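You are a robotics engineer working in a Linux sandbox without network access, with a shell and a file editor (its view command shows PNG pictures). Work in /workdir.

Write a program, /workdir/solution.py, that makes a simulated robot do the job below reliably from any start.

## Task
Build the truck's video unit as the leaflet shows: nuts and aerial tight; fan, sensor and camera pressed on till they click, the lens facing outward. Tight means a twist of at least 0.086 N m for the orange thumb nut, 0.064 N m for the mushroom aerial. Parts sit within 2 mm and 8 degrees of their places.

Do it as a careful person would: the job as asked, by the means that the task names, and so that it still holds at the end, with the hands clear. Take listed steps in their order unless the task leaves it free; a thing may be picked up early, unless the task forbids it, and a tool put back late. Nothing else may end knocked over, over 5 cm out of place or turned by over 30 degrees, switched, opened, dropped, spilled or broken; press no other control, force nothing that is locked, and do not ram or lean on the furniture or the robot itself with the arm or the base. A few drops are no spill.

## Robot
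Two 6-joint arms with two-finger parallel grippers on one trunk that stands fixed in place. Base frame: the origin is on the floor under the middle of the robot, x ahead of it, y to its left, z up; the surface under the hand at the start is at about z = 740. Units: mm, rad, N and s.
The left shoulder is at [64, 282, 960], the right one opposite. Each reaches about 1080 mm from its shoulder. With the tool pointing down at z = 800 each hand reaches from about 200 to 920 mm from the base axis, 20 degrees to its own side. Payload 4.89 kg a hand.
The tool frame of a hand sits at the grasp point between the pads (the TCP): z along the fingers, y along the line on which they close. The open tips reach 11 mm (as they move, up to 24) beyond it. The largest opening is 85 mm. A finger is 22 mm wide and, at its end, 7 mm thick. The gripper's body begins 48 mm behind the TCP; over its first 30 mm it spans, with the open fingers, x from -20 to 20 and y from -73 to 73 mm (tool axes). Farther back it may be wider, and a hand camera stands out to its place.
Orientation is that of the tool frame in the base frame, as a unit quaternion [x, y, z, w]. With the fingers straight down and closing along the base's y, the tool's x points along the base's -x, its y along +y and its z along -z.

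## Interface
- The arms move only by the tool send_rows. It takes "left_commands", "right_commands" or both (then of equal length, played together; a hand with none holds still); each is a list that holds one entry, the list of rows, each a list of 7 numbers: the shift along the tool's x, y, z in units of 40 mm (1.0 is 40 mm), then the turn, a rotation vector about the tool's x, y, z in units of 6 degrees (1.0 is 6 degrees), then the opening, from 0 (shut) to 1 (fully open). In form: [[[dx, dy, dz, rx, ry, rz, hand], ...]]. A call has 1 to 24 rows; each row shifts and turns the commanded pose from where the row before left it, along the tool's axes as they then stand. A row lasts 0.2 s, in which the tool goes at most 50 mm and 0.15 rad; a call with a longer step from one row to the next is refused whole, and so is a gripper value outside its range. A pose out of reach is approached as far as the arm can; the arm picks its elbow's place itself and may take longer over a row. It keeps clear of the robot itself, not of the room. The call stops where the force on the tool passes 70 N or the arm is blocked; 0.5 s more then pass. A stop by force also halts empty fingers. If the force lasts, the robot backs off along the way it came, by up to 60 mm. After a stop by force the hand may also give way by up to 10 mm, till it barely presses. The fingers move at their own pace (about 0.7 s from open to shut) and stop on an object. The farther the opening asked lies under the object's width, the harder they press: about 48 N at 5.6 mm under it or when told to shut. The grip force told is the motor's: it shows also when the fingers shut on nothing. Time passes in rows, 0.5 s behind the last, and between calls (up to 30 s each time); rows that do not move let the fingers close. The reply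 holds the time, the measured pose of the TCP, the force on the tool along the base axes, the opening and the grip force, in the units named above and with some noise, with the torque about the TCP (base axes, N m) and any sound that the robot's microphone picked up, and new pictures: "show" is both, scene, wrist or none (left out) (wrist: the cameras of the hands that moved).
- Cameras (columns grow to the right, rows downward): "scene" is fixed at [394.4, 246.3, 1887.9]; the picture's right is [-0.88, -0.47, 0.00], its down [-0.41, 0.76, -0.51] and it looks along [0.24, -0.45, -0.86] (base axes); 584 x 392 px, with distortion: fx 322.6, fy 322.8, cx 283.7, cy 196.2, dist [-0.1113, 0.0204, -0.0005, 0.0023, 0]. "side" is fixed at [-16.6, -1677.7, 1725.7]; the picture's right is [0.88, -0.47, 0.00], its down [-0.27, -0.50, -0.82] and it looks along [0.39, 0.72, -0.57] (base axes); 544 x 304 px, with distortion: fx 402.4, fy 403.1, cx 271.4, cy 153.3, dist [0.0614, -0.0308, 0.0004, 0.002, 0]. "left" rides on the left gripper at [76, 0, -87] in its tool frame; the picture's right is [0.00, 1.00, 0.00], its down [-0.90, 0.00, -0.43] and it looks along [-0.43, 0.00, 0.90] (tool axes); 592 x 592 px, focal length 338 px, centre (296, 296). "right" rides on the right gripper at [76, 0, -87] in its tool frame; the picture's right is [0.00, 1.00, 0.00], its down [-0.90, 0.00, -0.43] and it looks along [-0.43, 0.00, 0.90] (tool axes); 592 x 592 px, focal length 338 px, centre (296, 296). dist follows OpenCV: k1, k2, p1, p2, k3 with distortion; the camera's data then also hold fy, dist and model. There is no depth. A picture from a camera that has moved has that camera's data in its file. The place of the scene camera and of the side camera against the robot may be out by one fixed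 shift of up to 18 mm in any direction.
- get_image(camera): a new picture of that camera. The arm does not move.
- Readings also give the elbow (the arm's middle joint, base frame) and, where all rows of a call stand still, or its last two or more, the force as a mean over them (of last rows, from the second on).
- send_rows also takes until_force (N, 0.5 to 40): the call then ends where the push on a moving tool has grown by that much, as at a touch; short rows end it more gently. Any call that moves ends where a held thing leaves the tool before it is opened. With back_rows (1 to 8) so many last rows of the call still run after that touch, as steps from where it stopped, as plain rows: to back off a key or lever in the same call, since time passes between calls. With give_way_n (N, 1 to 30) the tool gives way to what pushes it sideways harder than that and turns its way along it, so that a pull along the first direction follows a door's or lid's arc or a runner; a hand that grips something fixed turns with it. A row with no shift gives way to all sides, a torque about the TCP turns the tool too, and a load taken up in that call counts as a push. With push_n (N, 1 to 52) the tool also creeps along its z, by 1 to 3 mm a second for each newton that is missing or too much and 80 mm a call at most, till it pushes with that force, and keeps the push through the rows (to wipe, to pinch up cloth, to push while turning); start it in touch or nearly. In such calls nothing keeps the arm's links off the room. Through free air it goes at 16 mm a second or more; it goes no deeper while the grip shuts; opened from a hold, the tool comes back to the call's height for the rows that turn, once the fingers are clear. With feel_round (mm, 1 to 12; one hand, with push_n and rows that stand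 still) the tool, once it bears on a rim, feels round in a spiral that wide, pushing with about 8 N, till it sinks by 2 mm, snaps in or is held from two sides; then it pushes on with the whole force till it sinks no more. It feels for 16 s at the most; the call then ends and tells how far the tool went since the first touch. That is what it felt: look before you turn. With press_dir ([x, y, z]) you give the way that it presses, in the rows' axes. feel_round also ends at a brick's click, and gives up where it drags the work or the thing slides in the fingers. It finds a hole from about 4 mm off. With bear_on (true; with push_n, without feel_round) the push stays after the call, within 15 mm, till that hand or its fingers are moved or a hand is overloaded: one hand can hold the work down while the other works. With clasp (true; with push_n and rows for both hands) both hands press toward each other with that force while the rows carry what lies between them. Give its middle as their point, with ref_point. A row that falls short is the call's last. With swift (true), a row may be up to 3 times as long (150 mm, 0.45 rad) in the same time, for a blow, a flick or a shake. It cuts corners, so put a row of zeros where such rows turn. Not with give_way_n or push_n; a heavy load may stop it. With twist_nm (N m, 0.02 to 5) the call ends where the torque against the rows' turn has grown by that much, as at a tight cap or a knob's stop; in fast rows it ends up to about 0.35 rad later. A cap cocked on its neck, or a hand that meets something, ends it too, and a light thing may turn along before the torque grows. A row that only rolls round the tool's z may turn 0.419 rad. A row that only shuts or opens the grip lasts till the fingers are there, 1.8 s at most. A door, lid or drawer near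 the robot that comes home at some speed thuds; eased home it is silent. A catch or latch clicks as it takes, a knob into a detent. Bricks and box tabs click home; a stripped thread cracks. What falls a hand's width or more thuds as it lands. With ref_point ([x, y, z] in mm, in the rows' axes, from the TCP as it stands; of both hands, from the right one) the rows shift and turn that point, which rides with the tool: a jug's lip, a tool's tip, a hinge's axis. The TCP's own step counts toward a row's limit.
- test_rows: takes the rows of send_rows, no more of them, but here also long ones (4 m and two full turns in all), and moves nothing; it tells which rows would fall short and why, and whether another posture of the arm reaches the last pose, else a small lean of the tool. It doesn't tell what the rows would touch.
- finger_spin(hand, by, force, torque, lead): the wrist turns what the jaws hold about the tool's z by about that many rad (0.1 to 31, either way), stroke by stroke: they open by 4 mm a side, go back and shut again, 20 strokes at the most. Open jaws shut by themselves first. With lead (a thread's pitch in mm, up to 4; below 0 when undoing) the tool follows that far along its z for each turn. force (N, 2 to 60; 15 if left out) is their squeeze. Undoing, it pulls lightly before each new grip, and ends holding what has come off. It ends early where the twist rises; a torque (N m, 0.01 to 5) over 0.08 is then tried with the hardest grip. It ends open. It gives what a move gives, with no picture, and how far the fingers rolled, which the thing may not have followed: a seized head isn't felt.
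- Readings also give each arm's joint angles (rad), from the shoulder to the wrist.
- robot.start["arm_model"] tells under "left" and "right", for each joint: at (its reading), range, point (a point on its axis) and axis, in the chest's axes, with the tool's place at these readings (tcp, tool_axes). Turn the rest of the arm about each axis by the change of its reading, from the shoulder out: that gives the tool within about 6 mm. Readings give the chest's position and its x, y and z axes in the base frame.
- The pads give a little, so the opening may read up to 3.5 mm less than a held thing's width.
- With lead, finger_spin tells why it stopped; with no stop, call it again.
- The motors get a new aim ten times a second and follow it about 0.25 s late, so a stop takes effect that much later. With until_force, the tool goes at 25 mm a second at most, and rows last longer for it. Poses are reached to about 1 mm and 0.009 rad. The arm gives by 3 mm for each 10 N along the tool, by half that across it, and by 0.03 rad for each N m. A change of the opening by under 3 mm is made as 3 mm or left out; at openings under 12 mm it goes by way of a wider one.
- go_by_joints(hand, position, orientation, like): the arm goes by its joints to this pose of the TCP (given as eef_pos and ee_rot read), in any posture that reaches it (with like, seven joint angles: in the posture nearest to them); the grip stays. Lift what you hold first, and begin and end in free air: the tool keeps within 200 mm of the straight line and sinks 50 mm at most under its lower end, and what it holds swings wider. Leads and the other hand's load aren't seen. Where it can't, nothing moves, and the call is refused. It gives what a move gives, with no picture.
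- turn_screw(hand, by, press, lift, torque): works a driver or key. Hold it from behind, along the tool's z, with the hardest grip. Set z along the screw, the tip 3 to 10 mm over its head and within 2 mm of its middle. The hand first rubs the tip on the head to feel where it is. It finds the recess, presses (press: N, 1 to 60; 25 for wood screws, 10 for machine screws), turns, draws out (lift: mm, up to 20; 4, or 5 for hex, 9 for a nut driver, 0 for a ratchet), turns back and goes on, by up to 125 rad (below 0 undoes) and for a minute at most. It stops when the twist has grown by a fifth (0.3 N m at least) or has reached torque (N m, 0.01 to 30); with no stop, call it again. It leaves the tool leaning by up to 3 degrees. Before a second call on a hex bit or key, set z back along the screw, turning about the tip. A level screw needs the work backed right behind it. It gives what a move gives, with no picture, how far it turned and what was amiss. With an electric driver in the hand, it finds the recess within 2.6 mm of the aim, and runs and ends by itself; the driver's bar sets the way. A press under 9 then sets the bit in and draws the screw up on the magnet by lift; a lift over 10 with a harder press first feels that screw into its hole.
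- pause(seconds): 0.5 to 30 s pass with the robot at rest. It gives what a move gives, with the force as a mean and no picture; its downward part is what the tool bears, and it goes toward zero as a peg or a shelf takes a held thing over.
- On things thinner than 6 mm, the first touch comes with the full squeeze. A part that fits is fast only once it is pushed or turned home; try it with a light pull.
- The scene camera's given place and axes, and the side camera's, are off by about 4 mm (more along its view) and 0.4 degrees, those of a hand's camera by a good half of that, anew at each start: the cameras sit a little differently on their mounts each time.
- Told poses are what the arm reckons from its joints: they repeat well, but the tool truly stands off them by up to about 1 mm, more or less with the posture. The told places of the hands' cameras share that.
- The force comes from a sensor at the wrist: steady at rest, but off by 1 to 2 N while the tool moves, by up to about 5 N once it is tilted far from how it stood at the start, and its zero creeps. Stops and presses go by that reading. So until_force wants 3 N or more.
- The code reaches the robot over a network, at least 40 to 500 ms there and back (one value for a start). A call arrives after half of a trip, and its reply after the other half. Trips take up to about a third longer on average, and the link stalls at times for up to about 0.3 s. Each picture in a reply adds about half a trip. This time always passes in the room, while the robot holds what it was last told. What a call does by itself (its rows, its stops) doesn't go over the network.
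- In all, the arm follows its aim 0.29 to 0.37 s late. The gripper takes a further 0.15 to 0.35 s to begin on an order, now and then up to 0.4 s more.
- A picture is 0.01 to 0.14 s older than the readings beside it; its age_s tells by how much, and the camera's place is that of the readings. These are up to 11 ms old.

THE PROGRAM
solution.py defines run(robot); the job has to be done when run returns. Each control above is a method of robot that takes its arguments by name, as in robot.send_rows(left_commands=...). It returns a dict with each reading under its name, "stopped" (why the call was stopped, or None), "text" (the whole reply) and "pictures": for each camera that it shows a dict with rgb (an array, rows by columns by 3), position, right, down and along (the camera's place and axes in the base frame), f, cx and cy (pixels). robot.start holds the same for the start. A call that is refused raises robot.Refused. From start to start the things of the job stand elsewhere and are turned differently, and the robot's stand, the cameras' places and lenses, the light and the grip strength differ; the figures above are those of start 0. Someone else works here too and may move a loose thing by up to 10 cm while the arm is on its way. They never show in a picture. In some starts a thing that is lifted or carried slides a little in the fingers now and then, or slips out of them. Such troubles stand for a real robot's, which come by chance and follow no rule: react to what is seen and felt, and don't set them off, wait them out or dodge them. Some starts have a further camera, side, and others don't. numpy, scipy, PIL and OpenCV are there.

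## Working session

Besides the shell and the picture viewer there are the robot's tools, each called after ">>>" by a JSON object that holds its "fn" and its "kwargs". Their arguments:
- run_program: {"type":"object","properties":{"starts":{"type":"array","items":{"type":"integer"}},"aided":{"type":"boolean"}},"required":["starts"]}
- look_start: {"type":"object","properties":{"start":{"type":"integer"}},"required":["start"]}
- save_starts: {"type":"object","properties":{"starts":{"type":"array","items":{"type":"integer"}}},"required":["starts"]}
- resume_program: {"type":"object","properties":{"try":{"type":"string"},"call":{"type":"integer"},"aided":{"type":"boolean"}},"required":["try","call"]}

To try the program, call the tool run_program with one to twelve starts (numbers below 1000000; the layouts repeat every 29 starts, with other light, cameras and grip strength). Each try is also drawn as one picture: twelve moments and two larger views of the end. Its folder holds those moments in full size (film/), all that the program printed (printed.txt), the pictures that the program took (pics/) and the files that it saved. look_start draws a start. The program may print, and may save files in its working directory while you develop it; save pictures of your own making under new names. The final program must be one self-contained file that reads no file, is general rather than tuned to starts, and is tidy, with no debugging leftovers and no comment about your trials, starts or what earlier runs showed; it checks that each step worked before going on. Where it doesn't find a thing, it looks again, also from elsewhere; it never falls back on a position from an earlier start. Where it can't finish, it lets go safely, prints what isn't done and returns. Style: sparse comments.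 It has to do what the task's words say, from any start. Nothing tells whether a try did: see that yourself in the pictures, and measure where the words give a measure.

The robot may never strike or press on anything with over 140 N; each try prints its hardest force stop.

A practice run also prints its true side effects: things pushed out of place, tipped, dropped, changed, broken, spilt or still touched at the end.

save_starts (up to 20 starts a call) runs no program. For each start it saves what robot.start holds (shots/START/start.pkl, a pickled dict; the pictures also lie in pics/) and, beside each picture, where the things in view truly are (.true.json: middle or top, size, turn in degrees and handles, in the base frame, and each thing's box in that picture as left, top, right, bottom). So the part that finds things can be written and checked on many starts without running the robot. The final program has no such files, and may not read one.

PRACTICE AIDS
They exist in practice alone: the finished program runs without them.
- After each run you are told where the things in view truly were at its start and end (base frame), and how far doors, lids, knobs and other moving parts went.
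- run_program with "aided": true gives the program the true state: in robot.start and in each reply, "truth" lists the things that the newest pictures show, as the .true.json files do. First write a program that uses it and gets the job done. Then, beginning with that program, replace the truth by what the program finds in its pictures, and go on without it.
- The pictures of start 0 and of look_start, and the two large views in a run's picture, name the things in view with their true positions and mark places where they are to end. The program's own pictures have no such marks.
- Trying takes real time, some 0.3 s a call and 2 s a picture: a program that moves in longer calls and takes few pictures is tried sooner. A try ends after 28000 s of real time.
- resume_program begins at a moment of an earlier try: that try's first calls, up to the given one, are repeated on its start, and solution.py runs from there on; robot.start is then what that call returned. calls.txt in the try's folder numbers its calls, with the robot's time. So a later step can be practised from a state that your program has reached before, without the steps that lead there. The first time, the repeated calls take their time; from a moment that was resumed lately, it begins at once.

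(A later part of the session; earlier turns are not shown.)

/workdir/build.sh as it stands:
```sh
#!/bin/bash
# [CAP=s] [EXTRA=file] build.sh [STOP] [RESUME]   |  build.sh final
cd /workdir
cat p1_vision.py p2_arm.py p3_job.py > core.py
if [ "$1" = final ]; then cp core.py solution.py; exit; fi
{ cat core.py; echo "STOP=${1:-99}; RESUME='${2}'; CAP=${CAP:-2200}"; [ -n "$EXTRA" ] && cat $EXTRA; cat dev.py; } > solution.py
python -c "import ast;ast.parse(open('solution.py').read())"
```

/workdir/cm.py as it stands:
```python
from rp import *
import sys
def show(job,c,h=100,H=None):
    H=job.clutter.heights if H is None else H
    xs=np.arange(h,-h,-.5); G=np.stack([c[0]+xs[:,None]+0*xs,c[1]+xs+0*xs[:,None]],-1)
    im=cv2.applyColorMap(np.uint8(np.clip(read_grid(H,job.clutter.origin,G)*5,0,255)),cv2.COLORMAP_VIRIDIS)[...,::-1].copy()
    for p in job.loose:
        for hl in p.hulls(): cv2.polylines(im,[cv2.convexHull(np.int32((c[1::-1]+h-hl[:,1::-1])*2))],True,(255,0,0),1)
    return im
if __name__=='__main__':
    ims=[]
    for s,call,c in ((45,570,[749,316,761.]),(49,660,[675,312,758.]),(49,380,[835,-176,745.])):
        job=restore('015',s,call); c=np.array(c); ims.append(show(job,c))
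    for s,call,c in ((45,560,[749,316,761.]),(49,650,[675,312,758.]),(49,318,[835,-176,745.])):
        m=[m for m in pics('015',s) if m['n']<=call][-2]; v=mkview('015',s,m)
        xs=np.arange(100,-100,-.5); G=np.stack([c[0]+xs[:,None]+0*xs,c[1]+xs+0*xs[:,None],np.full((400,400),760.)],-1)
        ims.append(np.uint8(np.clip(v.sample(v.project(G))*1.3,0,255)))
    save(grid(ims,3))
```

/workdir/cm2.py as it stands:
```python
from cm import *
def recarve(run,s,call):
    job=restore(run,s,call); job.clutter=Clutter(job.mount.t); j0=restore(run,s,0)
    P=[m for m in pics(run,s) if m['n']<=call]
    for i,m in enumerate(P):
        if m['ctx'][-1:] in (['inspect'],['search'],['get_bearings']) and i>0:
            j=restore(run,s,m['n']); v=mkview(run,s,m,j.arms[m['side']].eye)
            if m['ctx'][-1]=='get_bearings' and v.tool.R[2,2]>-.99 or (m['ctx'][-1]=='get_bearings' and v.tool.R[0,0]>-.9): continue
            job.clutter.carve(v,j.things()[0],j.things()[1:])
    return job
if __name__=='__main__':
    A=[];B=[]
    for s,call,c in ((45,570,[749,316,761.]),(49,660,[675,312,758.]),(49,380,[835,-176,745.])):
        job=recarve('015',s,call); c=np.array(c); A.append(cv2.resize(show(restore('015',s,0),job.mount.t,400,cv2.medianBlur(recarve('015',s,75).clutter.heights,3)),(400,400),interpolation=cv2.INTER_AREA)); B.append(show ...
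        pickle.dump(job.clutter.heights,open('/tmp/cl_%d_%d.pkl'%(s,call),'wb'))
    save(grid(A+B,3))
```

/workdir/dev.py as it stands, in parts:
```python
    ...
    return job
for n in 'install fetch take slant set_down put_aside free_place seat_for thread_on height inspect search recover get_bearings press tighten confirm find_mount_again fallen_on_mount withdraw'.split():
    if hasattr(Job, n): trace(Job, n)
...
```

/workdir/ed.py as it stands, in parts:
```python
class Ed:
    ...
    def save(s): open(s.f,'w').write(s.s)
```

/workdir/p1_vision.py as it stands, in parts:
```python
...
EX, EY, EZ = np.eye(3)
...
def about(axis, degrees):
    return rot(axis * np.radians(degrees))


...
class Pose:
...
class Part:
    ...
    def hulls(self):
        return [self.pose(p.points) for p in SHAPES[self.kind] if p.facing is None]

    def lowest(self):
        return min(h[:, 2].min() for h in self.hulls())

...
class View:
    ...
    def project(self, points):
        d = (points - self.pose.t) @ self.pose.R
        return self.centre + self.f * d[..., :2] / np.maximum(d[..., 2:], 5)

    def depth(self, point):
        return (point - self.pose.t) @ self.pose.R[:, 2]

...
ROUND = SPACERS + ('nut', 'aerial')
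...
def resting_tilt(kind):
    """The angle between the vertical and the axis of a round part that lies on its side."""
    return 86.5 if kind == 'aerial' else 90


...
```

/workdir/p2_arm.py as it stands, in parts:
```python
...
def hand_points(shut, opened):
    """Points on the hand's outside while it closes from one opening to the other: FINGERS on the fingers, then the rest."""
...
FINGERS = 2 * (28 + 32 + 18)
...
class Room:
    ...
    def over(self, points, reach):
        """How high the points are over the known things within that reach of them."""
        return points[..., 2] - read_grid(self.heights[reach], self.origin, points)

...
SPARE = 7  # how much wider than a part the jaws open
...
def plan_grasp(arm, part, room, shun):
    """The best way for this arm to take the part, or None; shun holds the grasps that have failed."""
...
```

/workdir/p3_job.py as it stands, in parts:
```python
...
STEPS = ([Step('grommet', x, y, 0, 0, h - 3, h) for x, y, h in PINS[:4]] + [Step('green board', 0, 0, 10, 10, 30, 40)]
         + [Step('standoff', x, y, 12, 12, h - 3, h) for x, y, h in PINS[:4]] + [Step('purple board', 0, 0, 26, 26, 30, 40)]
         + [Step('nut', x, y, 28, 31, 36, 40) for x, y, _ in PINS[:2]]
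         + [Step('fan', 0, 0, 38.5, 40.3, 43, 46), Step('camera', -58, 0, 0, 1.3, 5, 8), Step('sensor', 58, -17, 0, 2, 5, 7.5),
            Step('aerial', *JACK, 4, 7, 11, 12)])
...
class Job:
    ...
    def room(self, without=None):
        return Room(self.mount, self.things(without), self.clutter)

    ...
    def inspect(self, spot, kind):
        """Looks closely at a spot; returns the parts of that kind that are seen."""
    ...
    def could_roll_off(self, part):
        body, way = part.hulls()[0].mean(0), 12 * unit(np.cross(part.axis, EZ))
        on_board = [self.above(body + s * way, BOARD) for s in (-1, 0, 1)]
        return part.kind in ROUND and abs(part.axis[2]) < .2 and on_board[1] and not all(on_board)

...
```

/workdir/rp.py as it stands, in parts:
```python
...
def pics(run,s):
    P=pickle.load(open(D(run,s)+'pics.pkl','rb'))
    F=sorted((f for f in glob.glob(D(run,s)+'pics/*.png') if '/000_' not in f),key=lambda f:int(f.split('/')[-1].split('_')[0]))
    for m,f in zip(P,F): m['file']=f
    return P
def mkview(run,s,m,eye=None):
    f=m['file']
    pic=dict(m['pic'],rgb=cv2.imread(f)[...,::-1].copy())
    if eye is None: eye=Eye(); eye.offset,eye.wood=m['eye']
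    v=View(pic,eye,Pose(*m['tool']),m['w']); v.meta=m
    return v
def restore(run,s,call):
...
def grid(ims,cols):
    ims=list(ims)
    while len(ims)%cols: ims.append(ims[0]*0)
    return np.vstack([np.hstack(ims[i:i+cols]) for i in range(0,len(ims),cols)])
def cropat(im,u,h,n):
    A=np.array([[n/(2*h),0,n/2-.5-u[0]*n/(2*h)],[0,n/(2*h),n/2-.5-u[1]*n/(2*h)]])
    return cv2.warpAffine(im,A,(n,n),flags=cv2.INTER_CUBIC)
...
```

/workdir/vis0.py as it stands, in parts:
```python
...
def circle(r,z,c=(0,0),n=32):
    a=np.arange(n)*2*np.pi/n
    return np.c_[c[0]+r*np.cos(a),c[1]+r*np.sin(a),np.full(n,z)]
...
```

```bash
cd /workdir && mkdir -p bak && cp p?_*.py bak/ && cat > t7.py <<'E'
from cm2 import *
import time
def g(x): return x and 'at%s z%s y%s w%.1f floor%s cost%.1f risk%.1f'%(np.round(x.pose.t,1),np.round(x.pose.R[:,2],2),np.round(x.pose.R[:,1],2),x.grip.width,x.grip.floor,x.cost,x.risk)
ims=[]
for s,call,kind in ((45,570,'camera'),(49,660,'camera'),(49,380,'standoff'),(36,395,'standoff')):
    job=recarve('015',s,call); job.failed=[]
    p=[p for p in job.loose if p.kind==kind][0]
    if s==36:
        V=[mkview('015',s,m) for m in pics('015',s)[-2:]]; job.close_views=lambda spot:V
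        p=job.inspect(p.middle,kind)[0]; print(p.middle,p.axis,p.score,p.flat)
    shun=[]
    for k in range(3):
        t=time.time(); x=plan_grasp(job.arm,p,job.room(without=p),shun); shun.append(x); print(s,np.round(p.middle),g(x),'%.1fs'%(time.time()-t))
        m=[m for m in pics('015',s) if m['n']<=call and 'inspect' in m['ctx']][-2]; v=mkview('015',s,m); u=v.project(p.middle); h=50*338/v.depth(p.middle)
        im=cropat(np.uint8(np.clip(v.rgb*1.3,0,255)),u,h,300).copy()
        if x:
            H=x.pose(hand_points(x.grip.width,x.grip.width+SPARE)[:FINGERS]); H=H[H[:,2]<778]; H[:,2]=np.maximum(H[:,2],775 if s!=36 else 763)
            for q in (v.project(H)-u)*150/h+150: cv2.circle(im,tuple(np.int32(q)),1,(0,255,255),-1)
        ims.append(im)
save(grid([ims[i+3*j] for i in range(3) for j in range(4)],4))
E
python t7.py
```

```text
45 [749. 321. 756.] at[750.2 312.9 772.2] z[-0.02  0.14 -0.99] y[0.98 0.17 0.  ] w29.7 floorNone cost26.2 risk0.0 0.3s
45 [749. 321. 756.] at[748.8 309.9 773.4] z[ 0.    0.28 -0.96] y[1. 0. 0.] w24.1 floorNone cost36.9 risk1.9 0.3s
45 [749. 321. 756.] at[755.7 312.8 771.9] z[-0.18  0.21 -0.96] y[ 0.77  0.64 -0.  ] w40.4 floorNone cost40.5 risk4.6 0.3s
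49 [674. 320. 758.] at[678.6 312.5 773.1] z[-0.02  0.14 -0.99] y[ 0.98  0.17 -0.  ] w34.7 floorNone cost26.2 risk0.0 0.3s
49 [674. 320. 758.] at[676.7 309.4 773.1] z[-0.    0.28 -0.96] y[ 1.  0. -0.] w34.9 floorNone cost33.9 risk0.0 0.3s
49 [674. 320. 758.] at[673.9 324.2 773.8] z[-0.02 -0.27 -0.96] y[-0.45  0.86 -0.24] w24.0 floor6 cost42.6 risk25.0 0.3s
49 [ 835. -177.  746.] at[ 843.2 -175.1  766.8] z[ 0.   -0.04 -1.  ] y[-0.09  0.99 -0.04] w10.0 floor2.5 cost13.5 risk5.3 0.2s
49 [ 835. -177.  746.] at[ 840.2 -175.3  768.1] z[ 0.14 -0.03 -0.99] y[-0.09  0.99 -0.04] w10.0 floor2.5 cost21.9 risk4.9 0.2s
49 [ 835. -177.  746.] at[ 836.9 -175.6  768.9] z[ 0.28 -0.02 -0.96] y[-0.09  0.99 -0.04] w10.0 floor2.5 cost34.9 risk4.8 0.2s
[562.61  13.89 756.7 ] [0.69 0.72 0.  ] 0.25999884904283416 True
36 [563.  14. 757.] at[562.6  10.8 778.3] z[ 0.    0.14 -0.99] y[1. 0. 0.] w16.9 floorNone cost31.2 risk0.0 0.2s
36 [563.  14. 757.] at[562.6  13.9 779. ] z[ 0.  0. -1.] y[1. 0. 0.] w16.9 floorNone cost41.9 risk0.0 0.2s
36 [563.  14. 757.] at[564.7   8.2 779. ] z[ 0.  0. -1.] y[0.94 0.34 0.  ] w17.0 floorNone cost48.5 risk0.0 0.2s
```

View /workdir/v/a.png

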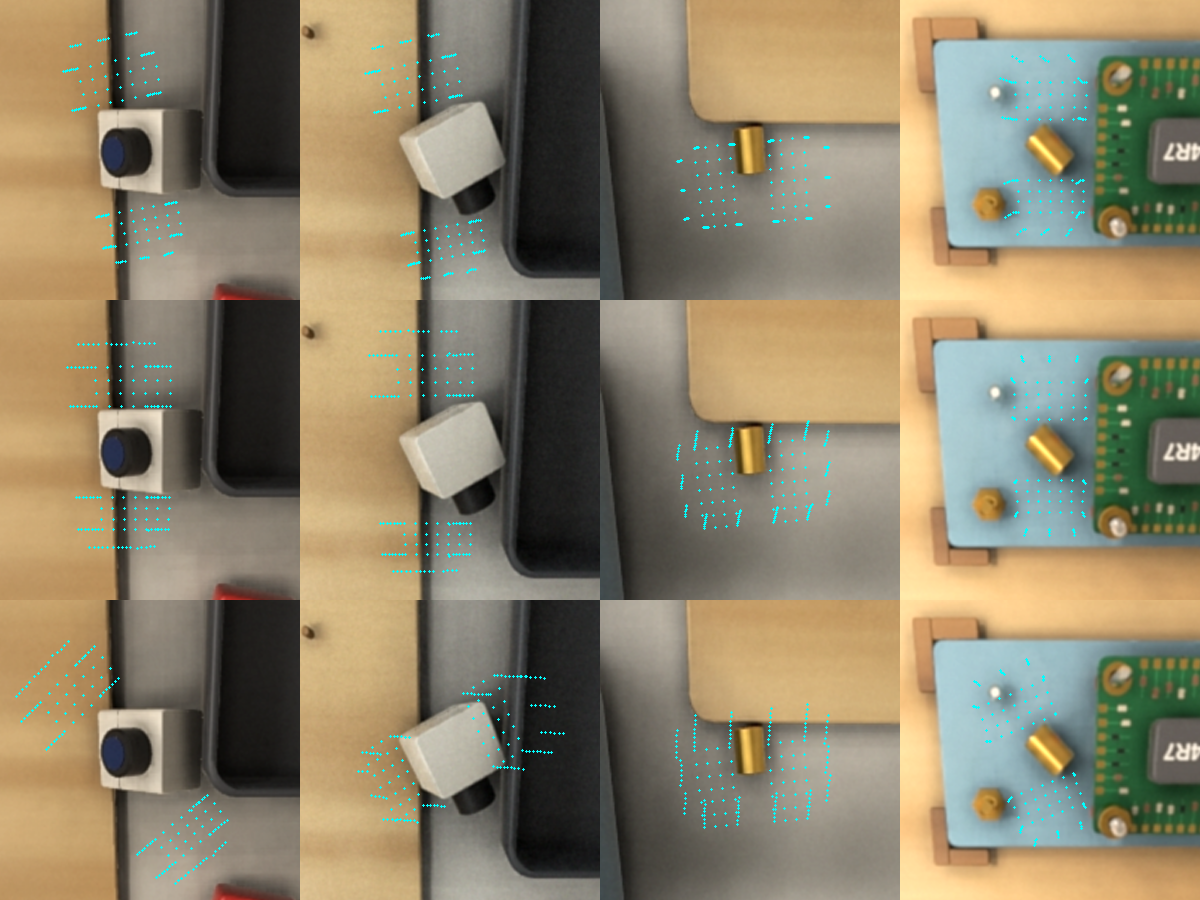

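```bash
cd /workdir && cat > t8.py <<'E'
from rp import *
import sys
job=restore('015',44,0); job.loose=[]; rng=np.random.default_rng(1); arm=job.arms['left']
out=[]
for stage in map(int,sys.argv[1:]):
    job.placed=[Part(s.kind,Pose(np.eye(3),[s.x,s.y,s.seat])) for s in STEPS[:stage]]
    kind=STEPS[stage].kind; room=job.room(); ok=[];bad=[]
    while len(ok)+len(bad)<60:
        xy=rng.uniform([-88,-44],[88,44]); lying=kind in ROUND and rng.random()<.8
        R=about(EZ,rng.uniform(0,360))@about(EY,resting_tilt(kind)*lying)
        p=Part(kind,Pose(R,np.zeros(3))); p.pose.t+=job.mount([*xy,0])-p.middle
        pts=np.vstack(p.hulls()); c=p.middle; pts=np.vstack([pts,(pts+c)/2,c[None]])
        top=pts[:,2]-room.over(pts,1); lev=c[2]-room.over(c[None],1)[0]
        if top.max()>lev+.5 or (top>lev-.5).mean()<.7: continue
        p.pose.t[2]+=lev-p.lowest()
        g=plan_grasp(arm,p,room,[])
        (ok if g else bad).append((*np.round(xy).astype(int),int(lev-job.mount.t[2])))
    print(stage,kind,len(bad),[tuple(map(int,b)) for b in bad],flush=True)
E
(python t8.py 0 3 5 8 10 > /tmp/a.txt & python t8.py 11 12 13 14 15 > /tmp/b.txt; wait); cat /tmp/a.txt /tmp/b.txt
```

```text
0 grommet 1 [(54, 41, -4)]
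3 grommet 0 []
5 standoff 5 [(38, -1, 0), (21, 11, 12), (10, -16, 12), (-2, 18, 12), (-5, 21, 12)]
8 standoff 6 [(-22, -4, 12), (9, -22, 12), (2, 24, 12), (-19, 0, 12), (-1, -24, 12), (-24, 3, 12)]
10 nut 0 []
11 nut 1 [(-39, 4, 0)]
12 fan 5 [(45, -3, 0), (44, -2, 0), (44, 2, 0), (46, 0, 0), (45, -3, 0)]
13 camera 0 []
14 sensor 6 [(53, 0, 0), (46, 6, 0), (45, 3, 0), (-44, 25, 0), (41, 2, 0), (42, -2, 0)]
15 aerial 0 []
```

```bash
cd /workdir && sed -i "s/fallen_on_mount withdraw'/fallen_on_mount withdraw shift'/; s/for n in 'install fetch take slant set_down put_aside free_place seat_for thread_on height inspect/for n in 'install fetch take slant set_down put_aside free_place seat_for thread_on height inspect/" dev.py && CAP=2400 ./build.sh 99 && python - <<'E'
from rp import *
for run,S in (('015',(22,23,24,27,28,32,35,36,41,44,45,49)),('014',(30,31,33,34,37,38,39,40,43,46,47))):
    for s in S:
        job=restore(run,s,0); print(s,[(p.kind,np.round(p.middle-job.mount.t)[:2],np.round(p.axis,1)) for p in job.loose if job.could_roll_off(p)],end='; ')
E
```

```text
22 []; 23 []; 24 [('nut', array([-109.,  167.]), array([ 0.3,  0.9, -0. ]))]; 27 [('nut', array([-106.,   77.]), array([ 0.7, -0.7, -0. ]))]; 28 []; 32 [('nut', array([-105., -129.]), array([-0.8, -0.6, -0. ]))]; 35 []; 36 []; 41 []; 44 [('nut', array([-103.,   -7.]), array([ 0.3,  1. , -0. ]))]; 45 [('nut', array([-106.,   70.]), array([-0.4, -0.9, -0. ]))]; 49 []; 30 []; 31 []; 33 [('nut', array([-107.,  135.]), array([-0., -1., -0.])), ('nut', array([  21., -242.]), array([0.9, 0.3, 0. ]))]; 34 []; 37 []; 38 []; 39 []; 40 [('nut', array([-110.,  104.]), array([-0.6,  0.8,  0. ]))]; 43 [('nut', array([-109.,    9.]), array([-0.2,  1. ,  0. ]))]; 46 []; 47 [('nut', array([102., -65.]), array([-0.1,  1. , -0.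 ]))]; 
```

>>> {"fn": "run_program", "kwargs": {"starts": [24,36,45,49,58,59,60,62,63,67,68,69], "aided": true}}

```text
start 24: the program ran to its end; ended at 1339 s after 690 calls; force stops 0; side effects: none; picture: runs/016_start24/film.png
truly, at the start (base frame, mm): red grommet middle [699.0, 106.0, 751.0], turned -128.0 degrees; brass standoff middle [823.0, -7.0, 753.0], turned 13.0 degrees; red grommet middle [893.0, 195.0, 745.0], turned 158.0 degrees; brass standoff middle [847.0, -144.0, 753.0], turned -127.0 degrees; red grommet middle [696.0, 158.0, 751.0], turned -169.0 degrees; brass standoff middle [633.0, -71.0, 747.0], turned -168.0 degrees; red grommet middle [740.0, 258.0, 751.0], turned -171.0 degrees; green power board middle [748.0, 195.0, 752.0], turned 116.0 degrees; purple transmitter board middle [661.0, 20.0, 756.0], turned 44.0 degrees; orange thumb nut middle [657.0, 221.0, 754.0], turned 161.0 degrees; orange thumb nut middle [846.0, 137.0, 754.0], turned -92.0 degrees; round fan middle [849.0, 256.0, 751.0], turned 125.0 degrees; white camera middle [668.0, 289.0, 760.0], turned 179.0 degrees; yellow position sensor middle [876.0, 45.0, 753.0], turned -59.0 degrees; mushroom aerial middle [810.0, 190.0, 756.0], turned -88.0 degrees; folded club t-shirt middle [701.0, -328.0, 771.0], turned -89.0 degrees
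truly, at the end (base frame, mm): brass standoff middle [747.0, 34.0, 770.0], turned 91.0 degrees; red grommet middle [747.0, 34.0, 756.0], turned -90.0 degrees; green power board middle [768.0, 54.0, 767.0], turned -90.0 degrees; purple transmitter board middle [767.0, 54.0, 787.0], turned -90.0 degrees; orange thumb nut middle [788.0, 34.0, 789.0], turned 121.0 degrees; orange thumb nut middle [748.0, 74.0, 789.0], turned 41.0 degrees; round fan middle [767.0, 54.0, 795.0], turned 108.0 degrees; white camera middle [768.0, 117.0, 765.0], turned -90.0 degrees; yellow position sensor middle [750.0, -4.0, 758.0], turned -15.0 degrees; mushroom aerial middle [784.0, -8.0, 789.0], turned 77.0 degrees; caddy middle [682.0, 417.0, 757.0], turned -90.0 degrees; folded club t-shirt middle [701.0, -328.0, 771.0], turned -89.0 degrees; folded club t-shirt middle [699.0, -336.0, 750.0], turned -91.0 degrees
the fingers did not get the grommet; trying again
placed 16 t 1339 cpu 65

start 36: the program ran to its end; ended at 936 s after 528 calls; force stops 0; side effects: none; picture: runs/016_start36/film.png
truly, at the start (base frame, mm): brass standoff middle [500.0, -189.0, 753.0], turned -47.0 degrees; red grommet middle [632.0, 251.0, 751.0], turned 10.0 degrees; brass standoff middle [481.0, -122.0, 753.0], turned 82.0 degrees; red grommet middle [637.0, -32.0, 751.0], turned -171.0 degrees; brass standoff middle [468.0, -150.0, 753.0], turned 94.0 degrees; red grommet middle [513.0, 13.0, 751.0], turned -7.0 degrees; green power board middle [541.0, 216.0, 752.0], turned 148.0 degrees; purple transmitter board middle [654.0, 145.0, 756.0], turned 81.0 degrees; orange thumb nut middle [674.0, -211.0, 748.0], turned -99.0 degrees; orange thumb nut middle [645.0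, -105.0, 754.0], turned 165.0 degrees; round fan middle [458.0, -34.0, 751.0], turned 9.0 degrees; white camera middle [460.0, 154.0, 760.0], turned 97.0 degrees; yellow position sensor middle [454.0, 52.0, 753.0], turned -55.0 degrees; mushroom aerial middle [409.0, -106.0, 749.0], turned 10.0 degrees; folded club t-shirt middle [501.0, -328.0, 771.0], turned -89.0 degrees; thermometer middle [699.0, 360.0, 749.0], turned -84.0 degrees
truly, at the end (base frame, mm): red grommet middle [585.0, 76.0, 756.0], turned 15.0 degrees; brass standoff middle [544.0, 75.0, 770.0], turned 17.0 degrees; brass standoff middle [584.0, 75.0, 770.0], turned 38.0 degrees; red grommet middle [544.0, 75.0, 756.0], turned -8.0 degrees; green power board middle [564.0, 55.0, 767.0], turned -90.0 degrees; purple transmitter board middle [564.0, 55.0, 787.0], turned -90.0 degrees; orange thumb nut middle [673.0, -210.0, 748.0], turned -90.0 degrees; orange thumb nut middle [545.0, 75.0, 789.0], turned 139.0 degrees; round fan middle [458.0, -34.0, 751.0], turned 9.0 degrees; white camera middle [460.0, 154.0, 760.0], turned 97.0 degrees; yellow position sensor middle [454.0, 52.0, 753.0], turned -55.0 degrees; mushroom aerial middle [409.0, -106.0, 749.0], turned 10.0 degrees; caddy middle [482.0, 417.0, 757.0], turned -90.0 degrees; folded club t-shirt middle [501.0, -328.0, 771.0], turned -89.0 degrees; folded club t-shirt middle [499.0, -336.0, 750.0], turned -91.0 degrees; stopwatch middle [621.0, 437.0, 748.0], turned -82.0 degrees
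the hand met something near the nut; trying again
the fingers met something over the nut; trying again
the hand met something near the nut; trying again
the hand met something near the nut; trying again
the fingers met something over the nut; trying again
the hand met something near the nut; trying again
the fingers met something over the nut
Not done: nut, fan, camera, sensor, aerial
placed 11 t 936 cpu 130

start 45: the program ran to its end; ended at 1197 s after 598 calls; force stops 0; side effects: video camera is still touched; picture: runs/016_start45/film.png
truly, at the start (base frame, mm): red grommet middle [816.0, 240.0, 751.0], turned 164.0 degrees; brass standoff middle [706.0, -81.0, 753.0], turned -147.0 degrees; red grommet middle [638.0, 306.0, 745.0], turned 45.0 degrees; brass standoff middle [635.0, 239.0, 747.0], turned -46.0 degrees; red grommet middle [822.0, -103.0, 751.0], turned 73.0 degrees; brass standoff middle [859.0, -172.0, 753.0], turned -96.0 degrees; red grommet middle [631.0, -132.0, 745.0], turned 92.0 degrees; brass standoff middle [642.0, 28.0, 745.0], turned -89.0 degrees; green power board middle [876.0, 171.0, 752.0], turned 71.0 degrees; purple transmitter board middle [718.0, -143.0, 756.0], turned -76.0 degrees; orange thumb nut middle [660.0, 125.0, 754.0], turned -26.0 degrees; orange thumb nut middle [855.0, 251.0, 754.0], turned 42.0 degrees; round fan middle [880.0, -36.0, 751.0], turned 44.0 degrees; white camera middle [749.0, 316.0, 761.0], turned 90.0 degrees; yellow position sensor middle [805.0, -168.0, 753.0], turned -144.0 degrees; mushroom aerial middle [695.0, 20.0, 755.0], turned 68.0 degrees
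truly, at the end (base frame, mm): red grommet middle [784.0, 38.0, 756.0], turned -119.0 degrees; green power board middle [763.0, 59.0, 767.0], turned -90.0 degrees; purple transmitter board middle [764.0, 58.0, 787.0], turned -90.0 degrees; orange thumb nut middle [784.0, 38.0, 789.0], turned 74.0 degrees; round fan middle [764.0, 58.0, 795.0], turned 17.0 degrees; white camera middle [751.0, 316.0, 831.0], turned 111.0 degrees; yellow position sensor middle [804.0, -165.0, 753.0], turned -144.0 degrees; mushroom aerial middle [694.0, 24.0, 755.0], turned 68.0 degrees; transponder middle [815.0, 360.0, 748.0], turned -102.0 degrees; caddy middle [682.0, 419.0, 757.0], turned -89.0 degrees; stopwatch middle [821.0, 437.0, 748.0], turned -82.0 degrees; thermometer middle [899.0, 360.0, 749.0], turned -84.0 degrees; tachometer middle [910.0, 435.0, 749.0], turned -95.0 degrees; roof mount middle [764.0, 58.0, 768.0], turned -90.0 degrees; video kit board middle [764.0, 58.0, 747.0], turned -90.0 degrees; video unit leaflet middle [1046.0, 81.0, 873.0], turned -83.0 degrees
the fingers did not get the grommet; trying again
there is no free place on the board; trying again
there is no free place on the board; trying again
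there is no free place on the board; trying again
there is no free place on the board; trying again
there is no free place on the board; trying again
there is no free place on the board; trying again
there is no free place on the board
Not done: camera, sensor, aerial
there is no free place on the board; trying again
there is no free place on the board; trying again
there is no free place on the board; trying again
there is no free place on the board; trying again
there is no free place on the board; trying again
there is no free place on the board; trying again
there is no free place on the board
The hands are not clear.
placed 13 t 1197 cpu 68

start 49: the program ran to its end; ended at 1354 s after 707 calls; force stops 0; side effects: none; picture: runs/016_start49/film.png
truly, at the start (base frame, mm): red grommet middle [793.0, 69.0, 751.0], turned 132.0 degrees; brass standoff middle [747.0, 190.0, 753.0], turned -119.0 degrees; red grommet middle [760.0, 158.0, 751.0], turned -80.0 degrees; brass standoff middle [639.0, 175.0, 753.0], turned -122.0 degrees; red grommet middle [713.0, -86.0, 751.0], turned -32.0 degrees; brass standoff middle [786.0, -191.0, 753.0], turned -116.0 degrees; red grommet middle [776.0, -72.0, 751.0], turned -16.0 degrees; brass standoff middle [835.0, -176.0, 745.0], turned 95.0 degrees; green power board middle [811.0, 271.0, 752.0], turned -168.0 degrees; purple transmitter board middle [618.0, -139.0, 756.0], turned 146.0 degrees; orange thumb nut middle [697.0, 164.0, 754.0], turned -151.0 degrees; orange thumb nut middle [591.0, 201.0, 748.0], turned -163.0 degrees; round fan middle [830.0, -70.0, 751.0], turned 75.0 degrees; white camera middle [675.0, 312.0, 758.0], turned -148.0 degrees; yellow position sensor middle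 [753.0, -150.0, 753.0], turned 57.0 degrees; mushroom aerial middle [648.0, 75.0, 755.0], turned -172.0 degrees
truly, at the end (base frame, mm): purple transmitter board middle [716.0, 63.0, 787.0], turned -91.0 degrees; orange thumb nut middle [735.0, 42.0, 789.0], turned 63.0 degrees; orange thumb nut middle [696.0, 83.0, 789.0], turned 15.0 degrees; round fan middle [716.0, 63.0, 795.0], turned 43.0 degrees; white camera middle [716.0, 126.0, 765.0], turned -90.0 degrees; yellow position sensor middle [698.0, 5.0, 758.0], turned 93.0 degrees; mushroom aerial middle [732.0, 0.0, 789.0], turned 170.0 degrees; caddy middle [632.0, 417.0, 757.0], turned -90.0 degrees; folded club t-shirt middle [651.0, -328.0, 771.0], turned -89.0 degrees; folded club t-shirt middle [649.0, -336.0, 750.0], turned -91.0 degrees
the fingers did not get the standoff; trying again
placed 16 t 1354 cpu 51

start 58: the program ran to its end; ended at 1498 s after 698 calls; force stops 0; side effects: none; picture: runs/016_start58/film.png
truly, at the start (base frame, mm): red grommet middle [583.0, 67.0, 745.0], turned -33.0 degrees; brass standoff middle [617.0, -99.0, 753.0], turned 111.0 degrees; red grommet middle [850.0, 45.0, 745.0], turned -93.0 degrees; red grommet middle [735.0, 232.0, 751.0], turned -102.0 degrees; brass standoff middle [582.0, -37.0, 747.0], turned 39.0 degrees; red grommet middle [683.0, 255.0, 751.0], turned -117.0 degrees; brass standoff middle [756.0, -184.0, 753.0], turned -20.0 degrees; green power board middle [594.0, 195.0, 751.0], turned 1.0 degrees; purple transmitter board middle [803.0, -112.0, 756.0], turned -171.0 degrees; orange thumb nut middle [835.0, 184.0, 750.0], turned 26.0 degrees; orange thumb nut middle [788.0, -170.0, 754.0], turned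 -3.0 degrees; round fan middle [684.0, 166.0, 751.0], turned 177.0 degrees; white camera middle [723.0, 280.0, 760.0], turned 127.0 degrees; yellow position sensor middle [836.0, 90.0, 750.0], turned 49.0 degrees; mushroom aerial middle [876.0, -19.0, 749.0], turned -171.0 degrees; caddy middle [632.0, 417.0, 757.0], turned -90.0 degrees
truly, at the end (base frame, mm): red grommet middle [696.0, 40.0, 756.0], turned -96.0 degrees; red grommet middle [736.0, 37.0, 756.0], turned -109.0 degrees; brass standoff middle [697.0, 40.0, 770.0], turned 84.0 degrees; red grommet middle [700.0, 80.0, 756.0], turned -65.0 degrees; green power board middle [718.0, 58.0, 767.0], turned -94.0 degrees; purple transmitter board middle [718.0, 59.0, 787.0], turned -93.0 degrees; orange thumb nut middle [737.0, 37.0, 789.0], turned 103.0 degrees; orange thumb nut middle [700.0, 80.0, 789.0], turned 130.0 degrees; round fan middle [718.0, 59.0, 795.0], turned 172.0 degrees; white camera middle [722.0, 121.0, 765.0], turned -94.0 degrees; yellow position sensor middle [697.0, 2.0, 758.0], turned 101.0 degrees; mushroom aerial middle [731.0, -4.0, 789.0], turned -107.0 degrees; caddy middle [632.0, 417.0, 757.0], turned -90.0 degrees; folded club t-shirt middle [651.0, -328.0, 771.0], turned -89.0 degrees; folded club t-shirt middle [649.0, -336.0, 750.0], turned -91.0 degrees
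the fingers did not get the standoff; trying again
placed 16 t 1497 cpu 101

start 59: the program ran to its end; ended at 1325 s after 661 calls; force stops 0; side effects: none; picture: runs/016_start59/film.png
truly, at the start (base frame, mm): red grommet middle [541.0, 207.0, 745.0], turned -96.0 degrees; brass standoff middle [537.0, -189.0, 747.0], turned 73.0 degrees; red grommet middle [586.0, 214.0, 751.0], turned -109.0 degrees; brass standoff middle [618.0, 181.0, 753.0], turned 5.0 degrees; red grommet middle [693.0, 256.0, 751.0], turned -127.0 degrees; brass standoff middle [622.0, -106.0, 753.0], turned -112.0 degrees; red grommet middle [739.0, 111.0, 751.0], turned 56.0 degrees; brass standoff middle [604.0, 112.0, 753.0], turned -168.0 degrees; green power board middle [534.0, 112.0, 750.0], turned -52.0 degrees; purple transmitter board middle [765.0, -116.0, 756.0], turned -131.0 degrees; orange thumb nut middle [616.0, -48.0, 754.0], turned -167.0 degrees; orange thumb nut middle [584.0, 3.0, 754.0], turned -49.0 degrees; round fan middle [770.0, 290.0, 751.0], turned -33.0 degrees; white camera middle [757.0, 223.0, 760.0], turned 178.0 degrees; yellow position sensor middle [531.0, -54.0, 747.0], turned -44.0 degrees; mushroom aerial middle [723.0, -34.0, 756.0], turned 101.0 degrees
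truly, at the end (base frame, mm): red grommet middle [648.0, 35.0, 756.0], turned -97.0 degrees; brass standoff middle [648.0, 35.0, 770.0], turned 65.0 degrees; green power board middle [669.0, 54.0, 767.0], turned -92.0 degrees; purple transmitter board middle [669.0, 54.0, 787.0], turned -92.0 degrees; orange thumb nut middle [650.0, 75.0, 789.0], turned 133.0 degrees; orange thumb nut middle [688.0, 33.0, 789.0], turned -151.0 degrees; round fan middle [669.0, 54.0, 795.0], turned -55.0 degrees; white camera middle [672.0, 117.0, 765.0], turned -92.0 degrees; yellow position sensor middle [650.0, -3.0, 758.0], turned 177.0 degrees; mushroom aerial middle [684.0, -9.0, 789.0], turned 74.0 degrees; caddy middle [582.0, 417.0, 757.0], turned -90.0 degrees; folded club t-shirt middle [601.0, -328.0, 771.0], turned -89.0 degrees; folded club t-shirt middle [599.0, -336.0, 750.0], turned -91.0 degrees; stopwatch middle [721.0, 437.0, 748.0], turned -82.0 degrees; transponder middle [715.0, 360.0, 748.0], turned -102.0 degrees
placed 16 t 1325 cpu 48

start 60: the program ran to its end; ended at 1321 s after 628 calls; force stops 0; side effects: none; picture: runs/016_start60/film.png
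truly, at the start (base frame, mm): red grommet middle [727.0, 301.0, 751.0], turned -152.0 degrees; brass standoff middle [709.0, 222.0, 753.0], turned 21.0 degrees; red grommet middle [767.0, 214.0, 751.0], turned 9.0 degrees; brass standoff middle [743.0, -117.0, 753.0], turned 83.0 degrees; red grommet middle [636.0, 295.0, 751.0], turned -115.0 degrees; brass standoff middle [556.0, 81.0, 753.0], turned -143.0 degrees; red grommet middle [608.0, 86.0, 751.0], turned 75.0 degrees; brass standoff middle [597.0, 4.0, 753.0], turned -114.0 degrees; green power board middle [757.0, -31.0, 752.0], turned -71.0 degrees; purple transmitter board middle [665.0, -80.0, 756.0], turned -90.0 degrees; orange thumb nut middle [532.0, -180.0, 748.0], turned -125.0 degrees; orange thumb nut middle [579.0, 42.0, 754.0], turned -44.0 degrees; round fan middle [773.0, 278.0, 751.0], turned 173.0 degrees; white camera middle [654.0, 179.0, 760.0], turned -152.0 degrees; yellow position sensor middle [797.0, 123.0, 747.0], turned 176.0 degrees; mushroom aerial middle [746.0, 152.0, 756.0], turned 80.0 degrees
truly, at the end (base frame, mm): red grommet middle [646.0, 35.0, 756.0], turned 23.0 degrees; brass standoff middle [646.0, 35.0, 770.0], turned 95.0 degrees; green power board middle [665.0, 55.0, 767.0], turned -90.0 degrees; purple transmitter board middle [666.0, 55.0, 787.0], turned -90.0 degrees; orange thumb nut middle [645.0, 75.0, 789.0], turned 135.0 degrees; orange thumb nut middle [686.0, 35.0, 789.0], turned -150.0 degrees; round fan middle [666.0, 55.0, 795.0], turned 152.0 degrees; white camera middle [665.0, 118.0, 765.0], turned -90.0 degrees; yellow position sensor middle [649.0, -3.0, 758.0], turned -150.0 degrees; mushroom aerial middle [683.0, -7.0, 789.0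], turned 108.0 degrees; caddy middle [582.0, 417.0, 757.0], turned -90.0 degrees; folded club t-shirt middle [601.0, -328.0, 771.0], turned -89.0 degrees; folded club t-shirt middle [599.0, -336.0, 750.0], turned -91.0 degrees; stopwatch middle [721.0, 437.0, 748.0], turned -82.0 degrees; transponder middle [715.0, 360.0, 748.0], turned -102.0 degrees
the fingers did not get the standoff; trying again
placed 16 t 1321 cpu 59

start 62: the program ran to its end; ended at 1408 s after 713 calls; force stops 0; side effects: none; picture: runs/016_start62/film.png
truly, at the start (base frame, mm): red grommet middle [766.0, 288.0, 751.0], turned 167.0 degrees; brass standoff middle [799.0, -198.0, 747.0], turned -93.0 degrees; red grommet middle [613.0, -1.0, 751.0], turned 71.0 degrees; brass standoff middle [636.0, 170.0, 753.0], turned -142.0 degrees; red grommet middle [595.0, 101.0, 751.0], turned -38.0 degrees; brass standoff middle [796.0, 127.0, 747.0], turned 73.0 degrees; red grommet middle [556.0, 70.0, 751.0], turned 134.0 degrees; brass standoff middle [746.0, -185.0, 753.0], turned 159.0 degrees; green power board middle [696.0, 198.0, 752.0], turned 29.0 degrees; purple transmitter board middle [531.0, -77.0, 754.0], turned -57.0 degrees; orange thumb nut middle [687.0, -185.0, 754.0], turned 109.0 degrees; orange thumb nut middle [558.0, 190.0, 754.0], turned -1.0 degrees; round fan middle [721.0, 279.0, 751.0], turned 119.0 degrees; white camera middle [557.0, 111.0, 760.0], turned -64.0 degrees; yellow position sensor middle [715.0, -76.0, 753.0], turned -90.0 degrees; mushroom aerial middle [785.0, -1.0, 753.0], turned 14.0 degrees
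truly, at the end (base frame, mm): brass standoff middle [685.0, 74.0, 770.0], turned 155.0 degrees; red grommet middle [686.0, 74.0, 756.0], turned -6.0 degrees; brass standoff middle [646.0, 73.0, 770.0], turned -148.0 degrees; red grommet middle [645.0, 74.0, 756.0], turned -17.0 degrees; green power board middle [665.0, 54.0, 767.0], turned -90.0 degrees; purple transmitter board middle [666.0, 54.0, 787.0], turned -90.0 degrees; orange thumb nut middle [686.0, 34.0, 789.0], turned -106.0 degrees; orange thumb nut middle [646.0, 74.0, 789.0], turned 47.0 degrees; round fan middle [666.0, 54.0, 795.0], turned 97.0 degrees; white camera middle [665.0, 117.0, 765.0], turned -89.0 degrees; yellow position sensor middle [649.0, -4.0, 758.0], turned -51.0 degrees; mushroom aerial middle [683.0, -8.0, 789.0], turned -71.0 degrees; caddy middle [582.0, 417.0, 757.0], turned -90.0 degrees; folded club t-shirt middle [601.0, -328.0, 771.0], turned -89.0 degrees; folded club t-shirt middle [599.0, -336.0, 750.0], turned -91.0 degrees; stopwatch middle [721.0, 437.0, 748.0], turned -82.0 degrees
the fingers did not get the grommet; trying again
placed 16 t 1408 cpu 71

start 63: the program ran to its end; ended at 1550 s after 671 calls; force stops 0; side effects: none; picture: runs/016_start63/film.png
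truly, at the start (base frame, mm): red grommet middle [693.0, 123.0, 751.0], turned 42.0 degrees; brass standoff middle [719.0, -157.0, 753.0], turned -44.0 degrees; red grommet middle [851.0, 287.0, 751.0], turned -94.0 degrees; brass standoff middle [836.0, 162.0, 753.0], turned 162.0 degrees; red grommet middle [748.0, -127.0, 751.0], turned 100.0 degrees; brass standoff middle [888.0, 49.0, 745.0], turned -94.0 degrees; red grommet middle [664.0, 253.0, 751.0], turned -63.0 degrees; brass standoff middle [693.0, 15.0, 753.0], turned -46.0 degrees; green power board middle [765.0, 190.0, 752.0], turned -90.0 degrees; purple transmitter board middle [634.0, -119.0, 754.0], turned -158.0 degrees; orange thumb nut middle [836.0, -168.0, 754.0], turned -143.0 degrees; orange thumb nut middle [794.0, -119.0, 754.0], turned -22.0 degrees; round fan middle [874.0, 233.0, 751.0], turned -167.0 degrees; white camera middle [656.0, -4.0, 760.0], turned 67.0 degrees; yellow position sensor middle [859.0, -9.0, 753.0], turned -178.0 degrees; mushroom aerial middle [860.0, -51.0, 755.0], turned 47.0 degrees
truly, at the end (base frame, mm): red grommet middle [746.0, 74.0, 756.0], turned 136.0 degrees; brass standoff middle [747.0, 74.0, 770.0], turned 146.0 degrees; red grommet middle [747.0, 34.0, 756.0], turned 34.0 degrees; brass standoff middle [747.0, 34.0, 770.0], turned 105.0 degrees; red grommet middle [787.0, 34.0, 756.0], turned 7.0 degrees; brass standoff middle [787.0, 34.0, 770.0], turned -50.0 degrees; green power board middle [767.0, 54.0, 767.0], turned -89.0 degrees; purple transmitter board middle [767.0, 54.0, 787.0], turned -90.0 degrees; orange thumb nut middle [787.0, 34.0, 789.0], turned -136.0 degrees; orange thumb nut middle [747.0, 74.0, 789.0], turned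 138.0 degrees; round fan middle [767.0, 54.0, 795.0], turned 169.0 degrees; white camera middle [767.0, 117.0, 765.0], turned -90.0 degrees; yellow position sensor middle [750.0, -4.0, 758.0], turned -148.0 degrees; mushroom aerial middle [784.0, -8.0, 789.0], turned -162.0 degrees; caddy middle [682.0, 417.0, 757.0], turned -90.0 degrees; folded club t-shirt middle [701.0, -328.0, 771.0], turned -89.0 degrees
the fingers did not get the grommet; trying again
placed 16 t 1550 cpu 44

start 67: the program ran to its end; ended at 1469 s after 654 calls; force stops 0; side effects: none; picture: runs/016_start67/film.png
truly, at the start (base frame, mm): red grommet middle [587.0, 174.0, 745.0], turned -98.0 degrees; brass standoff middle [809.0, 127.0, 753.0], turned -14.0 degrees; red grommet middle [717.0, 154.0, 751.0], turned -40.0 degrees; brass standoff middle [764.0, -191.0, 753.0], turned 135.0 degrees; red grommet middle [752.0, 182.0, 751.0], turned 144.0 degrees; brass standoff middle [611.0, -18.0, 753.0], turned -24.0 degrees; red grommet middle [844.0, 108.0, 745.0], turned 169.0 degrees; brass standoff middle [581.0, -163.0, 747.0], turned -62.0 degrees; green power board middle [599.0, 65.0, 752.0], turned 20.0 degrees; purple transmitter board middle [695.0, -136.0, 756.0], turned -23.0 degrees; orange thumb nut middle [676.0, 171.0, 754.0], turned 136.0 degrees; orange thumb nut middle [689.0, 224.0, 754.0], turned 83.0 degrees; round fan middle [582.0, 239.0, 745.0], turned 162.0 degrees; white camera middle [758.0, 282.0, 760.0], turned 6.0 degrees; yellow position sensor middle [581.0, -109.0, 747.0], turned 29.0 degrees; mushroom aerial middle [811.0, -12.0, 753.0], turned -1.0 degrees
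truly, at the end (base frame, mm): red grommet middle [693.0, 39.0, 756.0], turned -16.0 degrees; brass standoff middle [693.0, 39.0, 770.0], turned -136.0 degrees; green power board middle [713.0, 59.0, 767.0], turned -90.0 degrees; purple transmitter board middle [713.0, 59.0, 787.0], turned -90.0 degrees; orange thumb nut middle [693.0, 79.0, 789.0], turned 42.0 degrees; orange thumb nut middle [733.0, 39.0, 789.0], turned 104.0 degrees; round fan middle [713.0, 59.0, 795.0], turned -92.0 degrees; white camera middle [714.0, 122.0, 765.0], turned -92.0 degrees; yellow position sensor middle [696.0, 1.0, 758.0], turned -110.0 degrees; mushroom aerial middle [730.0, -3.0, 789.0], turned 106.0 degrees; caddy middle [632.0, 417.0, 757.0], turned -90.0 degrees; folded club t-shirt middle [651.0, -328.0, 771.0], turned -89.0 degrees; folded club t-shirt middle [649.0, -336.0, 750.0], turned -91.0 degrees
placed 16 t 1469 cpu 52

start 68: the program ran to its end; ended at 1446 s after 662 calls; force stops 0; side effects: none; picture: runs/016_start68/film.png
truly, at the start (base frame, mm): red grommet middle [701.0, 175.0, 751.0], turned -49.0 degrees; brass standoff middle [619.0, -159.0, 753.0], turned 1.0 degrees; red grommet middle [484.0, 62.0, 745.0], turned -166.0 degrees; brass standoff middle [536.0, -145.0, 753.0], turned 26.0 degrees; red grommet middle [510.0, -12.0, 751.0], turned -176.0 degrees; brass standoff middle [694.0, -192.0, 753.0], turned 138.0 degrees; red grommet middle [670.0, 134.0, 751.0], turned 130.0 degrees; brass standoff middle [493.0, -54.0, 745.0], turned -90.0 degrees; green power board middle [487.0, 220.0, 751.0], turned 15.0 degrees; purple transmitter board middle [681.0, -110.0, 756.0], turned 82.0 degrees; orange thumb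 nut middle [548.0, 77.0, 754.0], turned 114.0 degrees; orange thumb nut middle [695.0, 222.0, 754.0], turned 62.0 degrees; round fan middle [580.0, 236.0, 751.0], turned 107.0 degrees; white camera middle [572.0, 287.0, 760.0], turned 27.0 degrees; yellow position sensor middle [722.0, -20.0, 753.0], turned -70.0 degrees; mushroom aerial middle [680.0, 40.0, 755.0], turned 153.0 degrees
truly, at the end (base frame, mm): red grommet middle [595.0, 40.0, 756.0], turned 165.0 degrees; brass standoff middle [595.0, 40.0, 770.0], turned 132.0 degrees; green power board middle [615.0, 60.0, 767.0], turned -90.0 degrees; purple transmitter board middle [614.0, 60.0, 787.0], turned -89.0 degrees; orange thumb nut middle [635.0, 40.0, 789.0], turned 42.0 degrees; orange thumb nut middle [595.0, 80.0, 789.0], turned 39.0 degrees; round fan middle [614.0, 60.0, 795.0], turned -139.0 degrees; white camera middle [615.0, 123.0, 765.0], turned -90.0 degrees; yellow position sensor middle [598.0, 2.0, 758.0], turned -35.0 degrees; mushroom aerial middle [632.0, -2.0, 789.0], turned 78.0 degrees; caddy middle [532.0, 417.0, 757.0], turned -90.0 degrees; folded club t-shirt middle [551.0, -328.0, 771.0], turned -89.0 degrees; folded club t-shirt middle [549.0, -336.0, 750.0], turned -91.0 degrees; stopwatch middle [671.0, 437.0, 748.0], turned -82.0 degrees; transponder middle [665.0, 360.0, 748.0], turned -102.0 degrees; thermometer middle [749.0, 360.0, 749.0], turned -84.0 degrees
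placed 16 t 1446 cpu 47

start 69: the program ran to its end; ended at 1373 s after 650 calls; force stops 0; side effects: none; picture: runs/016_start69/film.png
truly, at the start (base frame, mm): red grommet middle [639.0, 121.0, 745.0], turned 112.0 degrees; brass standoff middle [824.0, 113.0, 753.0], turned 63.0 degrees; red grommet middle [835.0, 7.0, 751.0], turned -26.0 degrees; brass standoff middle [711.0, 85.0, 753.0], turned 1.0 degrees; red grommet middle [642.0, 200.0, 746.0], turned 91.0 degrees; brass standoff middle [631.0, -107.0, 747.0], turned -157.0 degrees; red grommet middle [843.0, 258.0, 751.0], turned -114.0 degrees; brass standoff middle [711.0, -11.0, 753.0], turned 125.0 degrees; green power board middle [782.0, 219.0, 752.0], turned -176.0 degrees; purple transmitter board middle [826.0, -81.0, 756.0], turned 116.0 degrees; orange thumb nut middle [634.0, -12.0, 748.0], turned -26.0 degrees; orange thumb nut middle [655.0, 159.0, 754.0], turned -143.0 degrees; round fan middle [839.0, 74.0, 751.0], turned 15.0 degrees; white camera middle [767.0, 300.0, 760.0], turned 31.0 degrees; yellow position sensor middle [899.0, -104.0, 747.0], turned -94.0 degrees; mushroom aerial middle [683.0, 37.0, 755.0], turned -45.0 degrees
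truly, at the end (base frame, mm): red grommet middle [744.0, 74.0, 756.0], turned -161.0 degrees; red grommet middle [784.0, 34.0, 756.0], turned -44.0 degrees; brass standoff middle [784.0, 74.0, 770.0], turned -7.0 degrees; brass standoff middle [744.0, 74.0, 770.0], turned 128.0 degrees; red grommet middle [784.0, 74.0, 756.0], turned -114.0 degrees; green power board middle [764.0, 54.0, 767.0], turned -90.0 degrees; purple transmitter board middle [764.0, 54.0, 787.0], turned -90.0 degrees; orange thumb nut middle [744.0, 74.0, 789.0], turned 143.0 degrees; orange thumb nut middle [784.0, 34.0, 789.0], turned 73.0 degrees; round fan middle [764.0, 54.0, 795.0], turned -8.0 degrees; white camera middle [764.0, 117.0, 765.0], turned -90.0 degrees; yellow position sensor middle [747.0, -4.0, 758.0], turned -52.0 degrees; mushroom aerial middle [781.0, -8.0, 789.0], turned -112.0 degrees; caddy middle [682.0, 417.0, 757.0], turned -90.0 degrees; folded club t-shirt middle [701.0, -328.0, 771.0], turned -89.0 degrees; folded club t-shirt middle [699.0, -336.0, 750.0], turned -91.0 degrees
placed 16 t 1372 cpu 47
```

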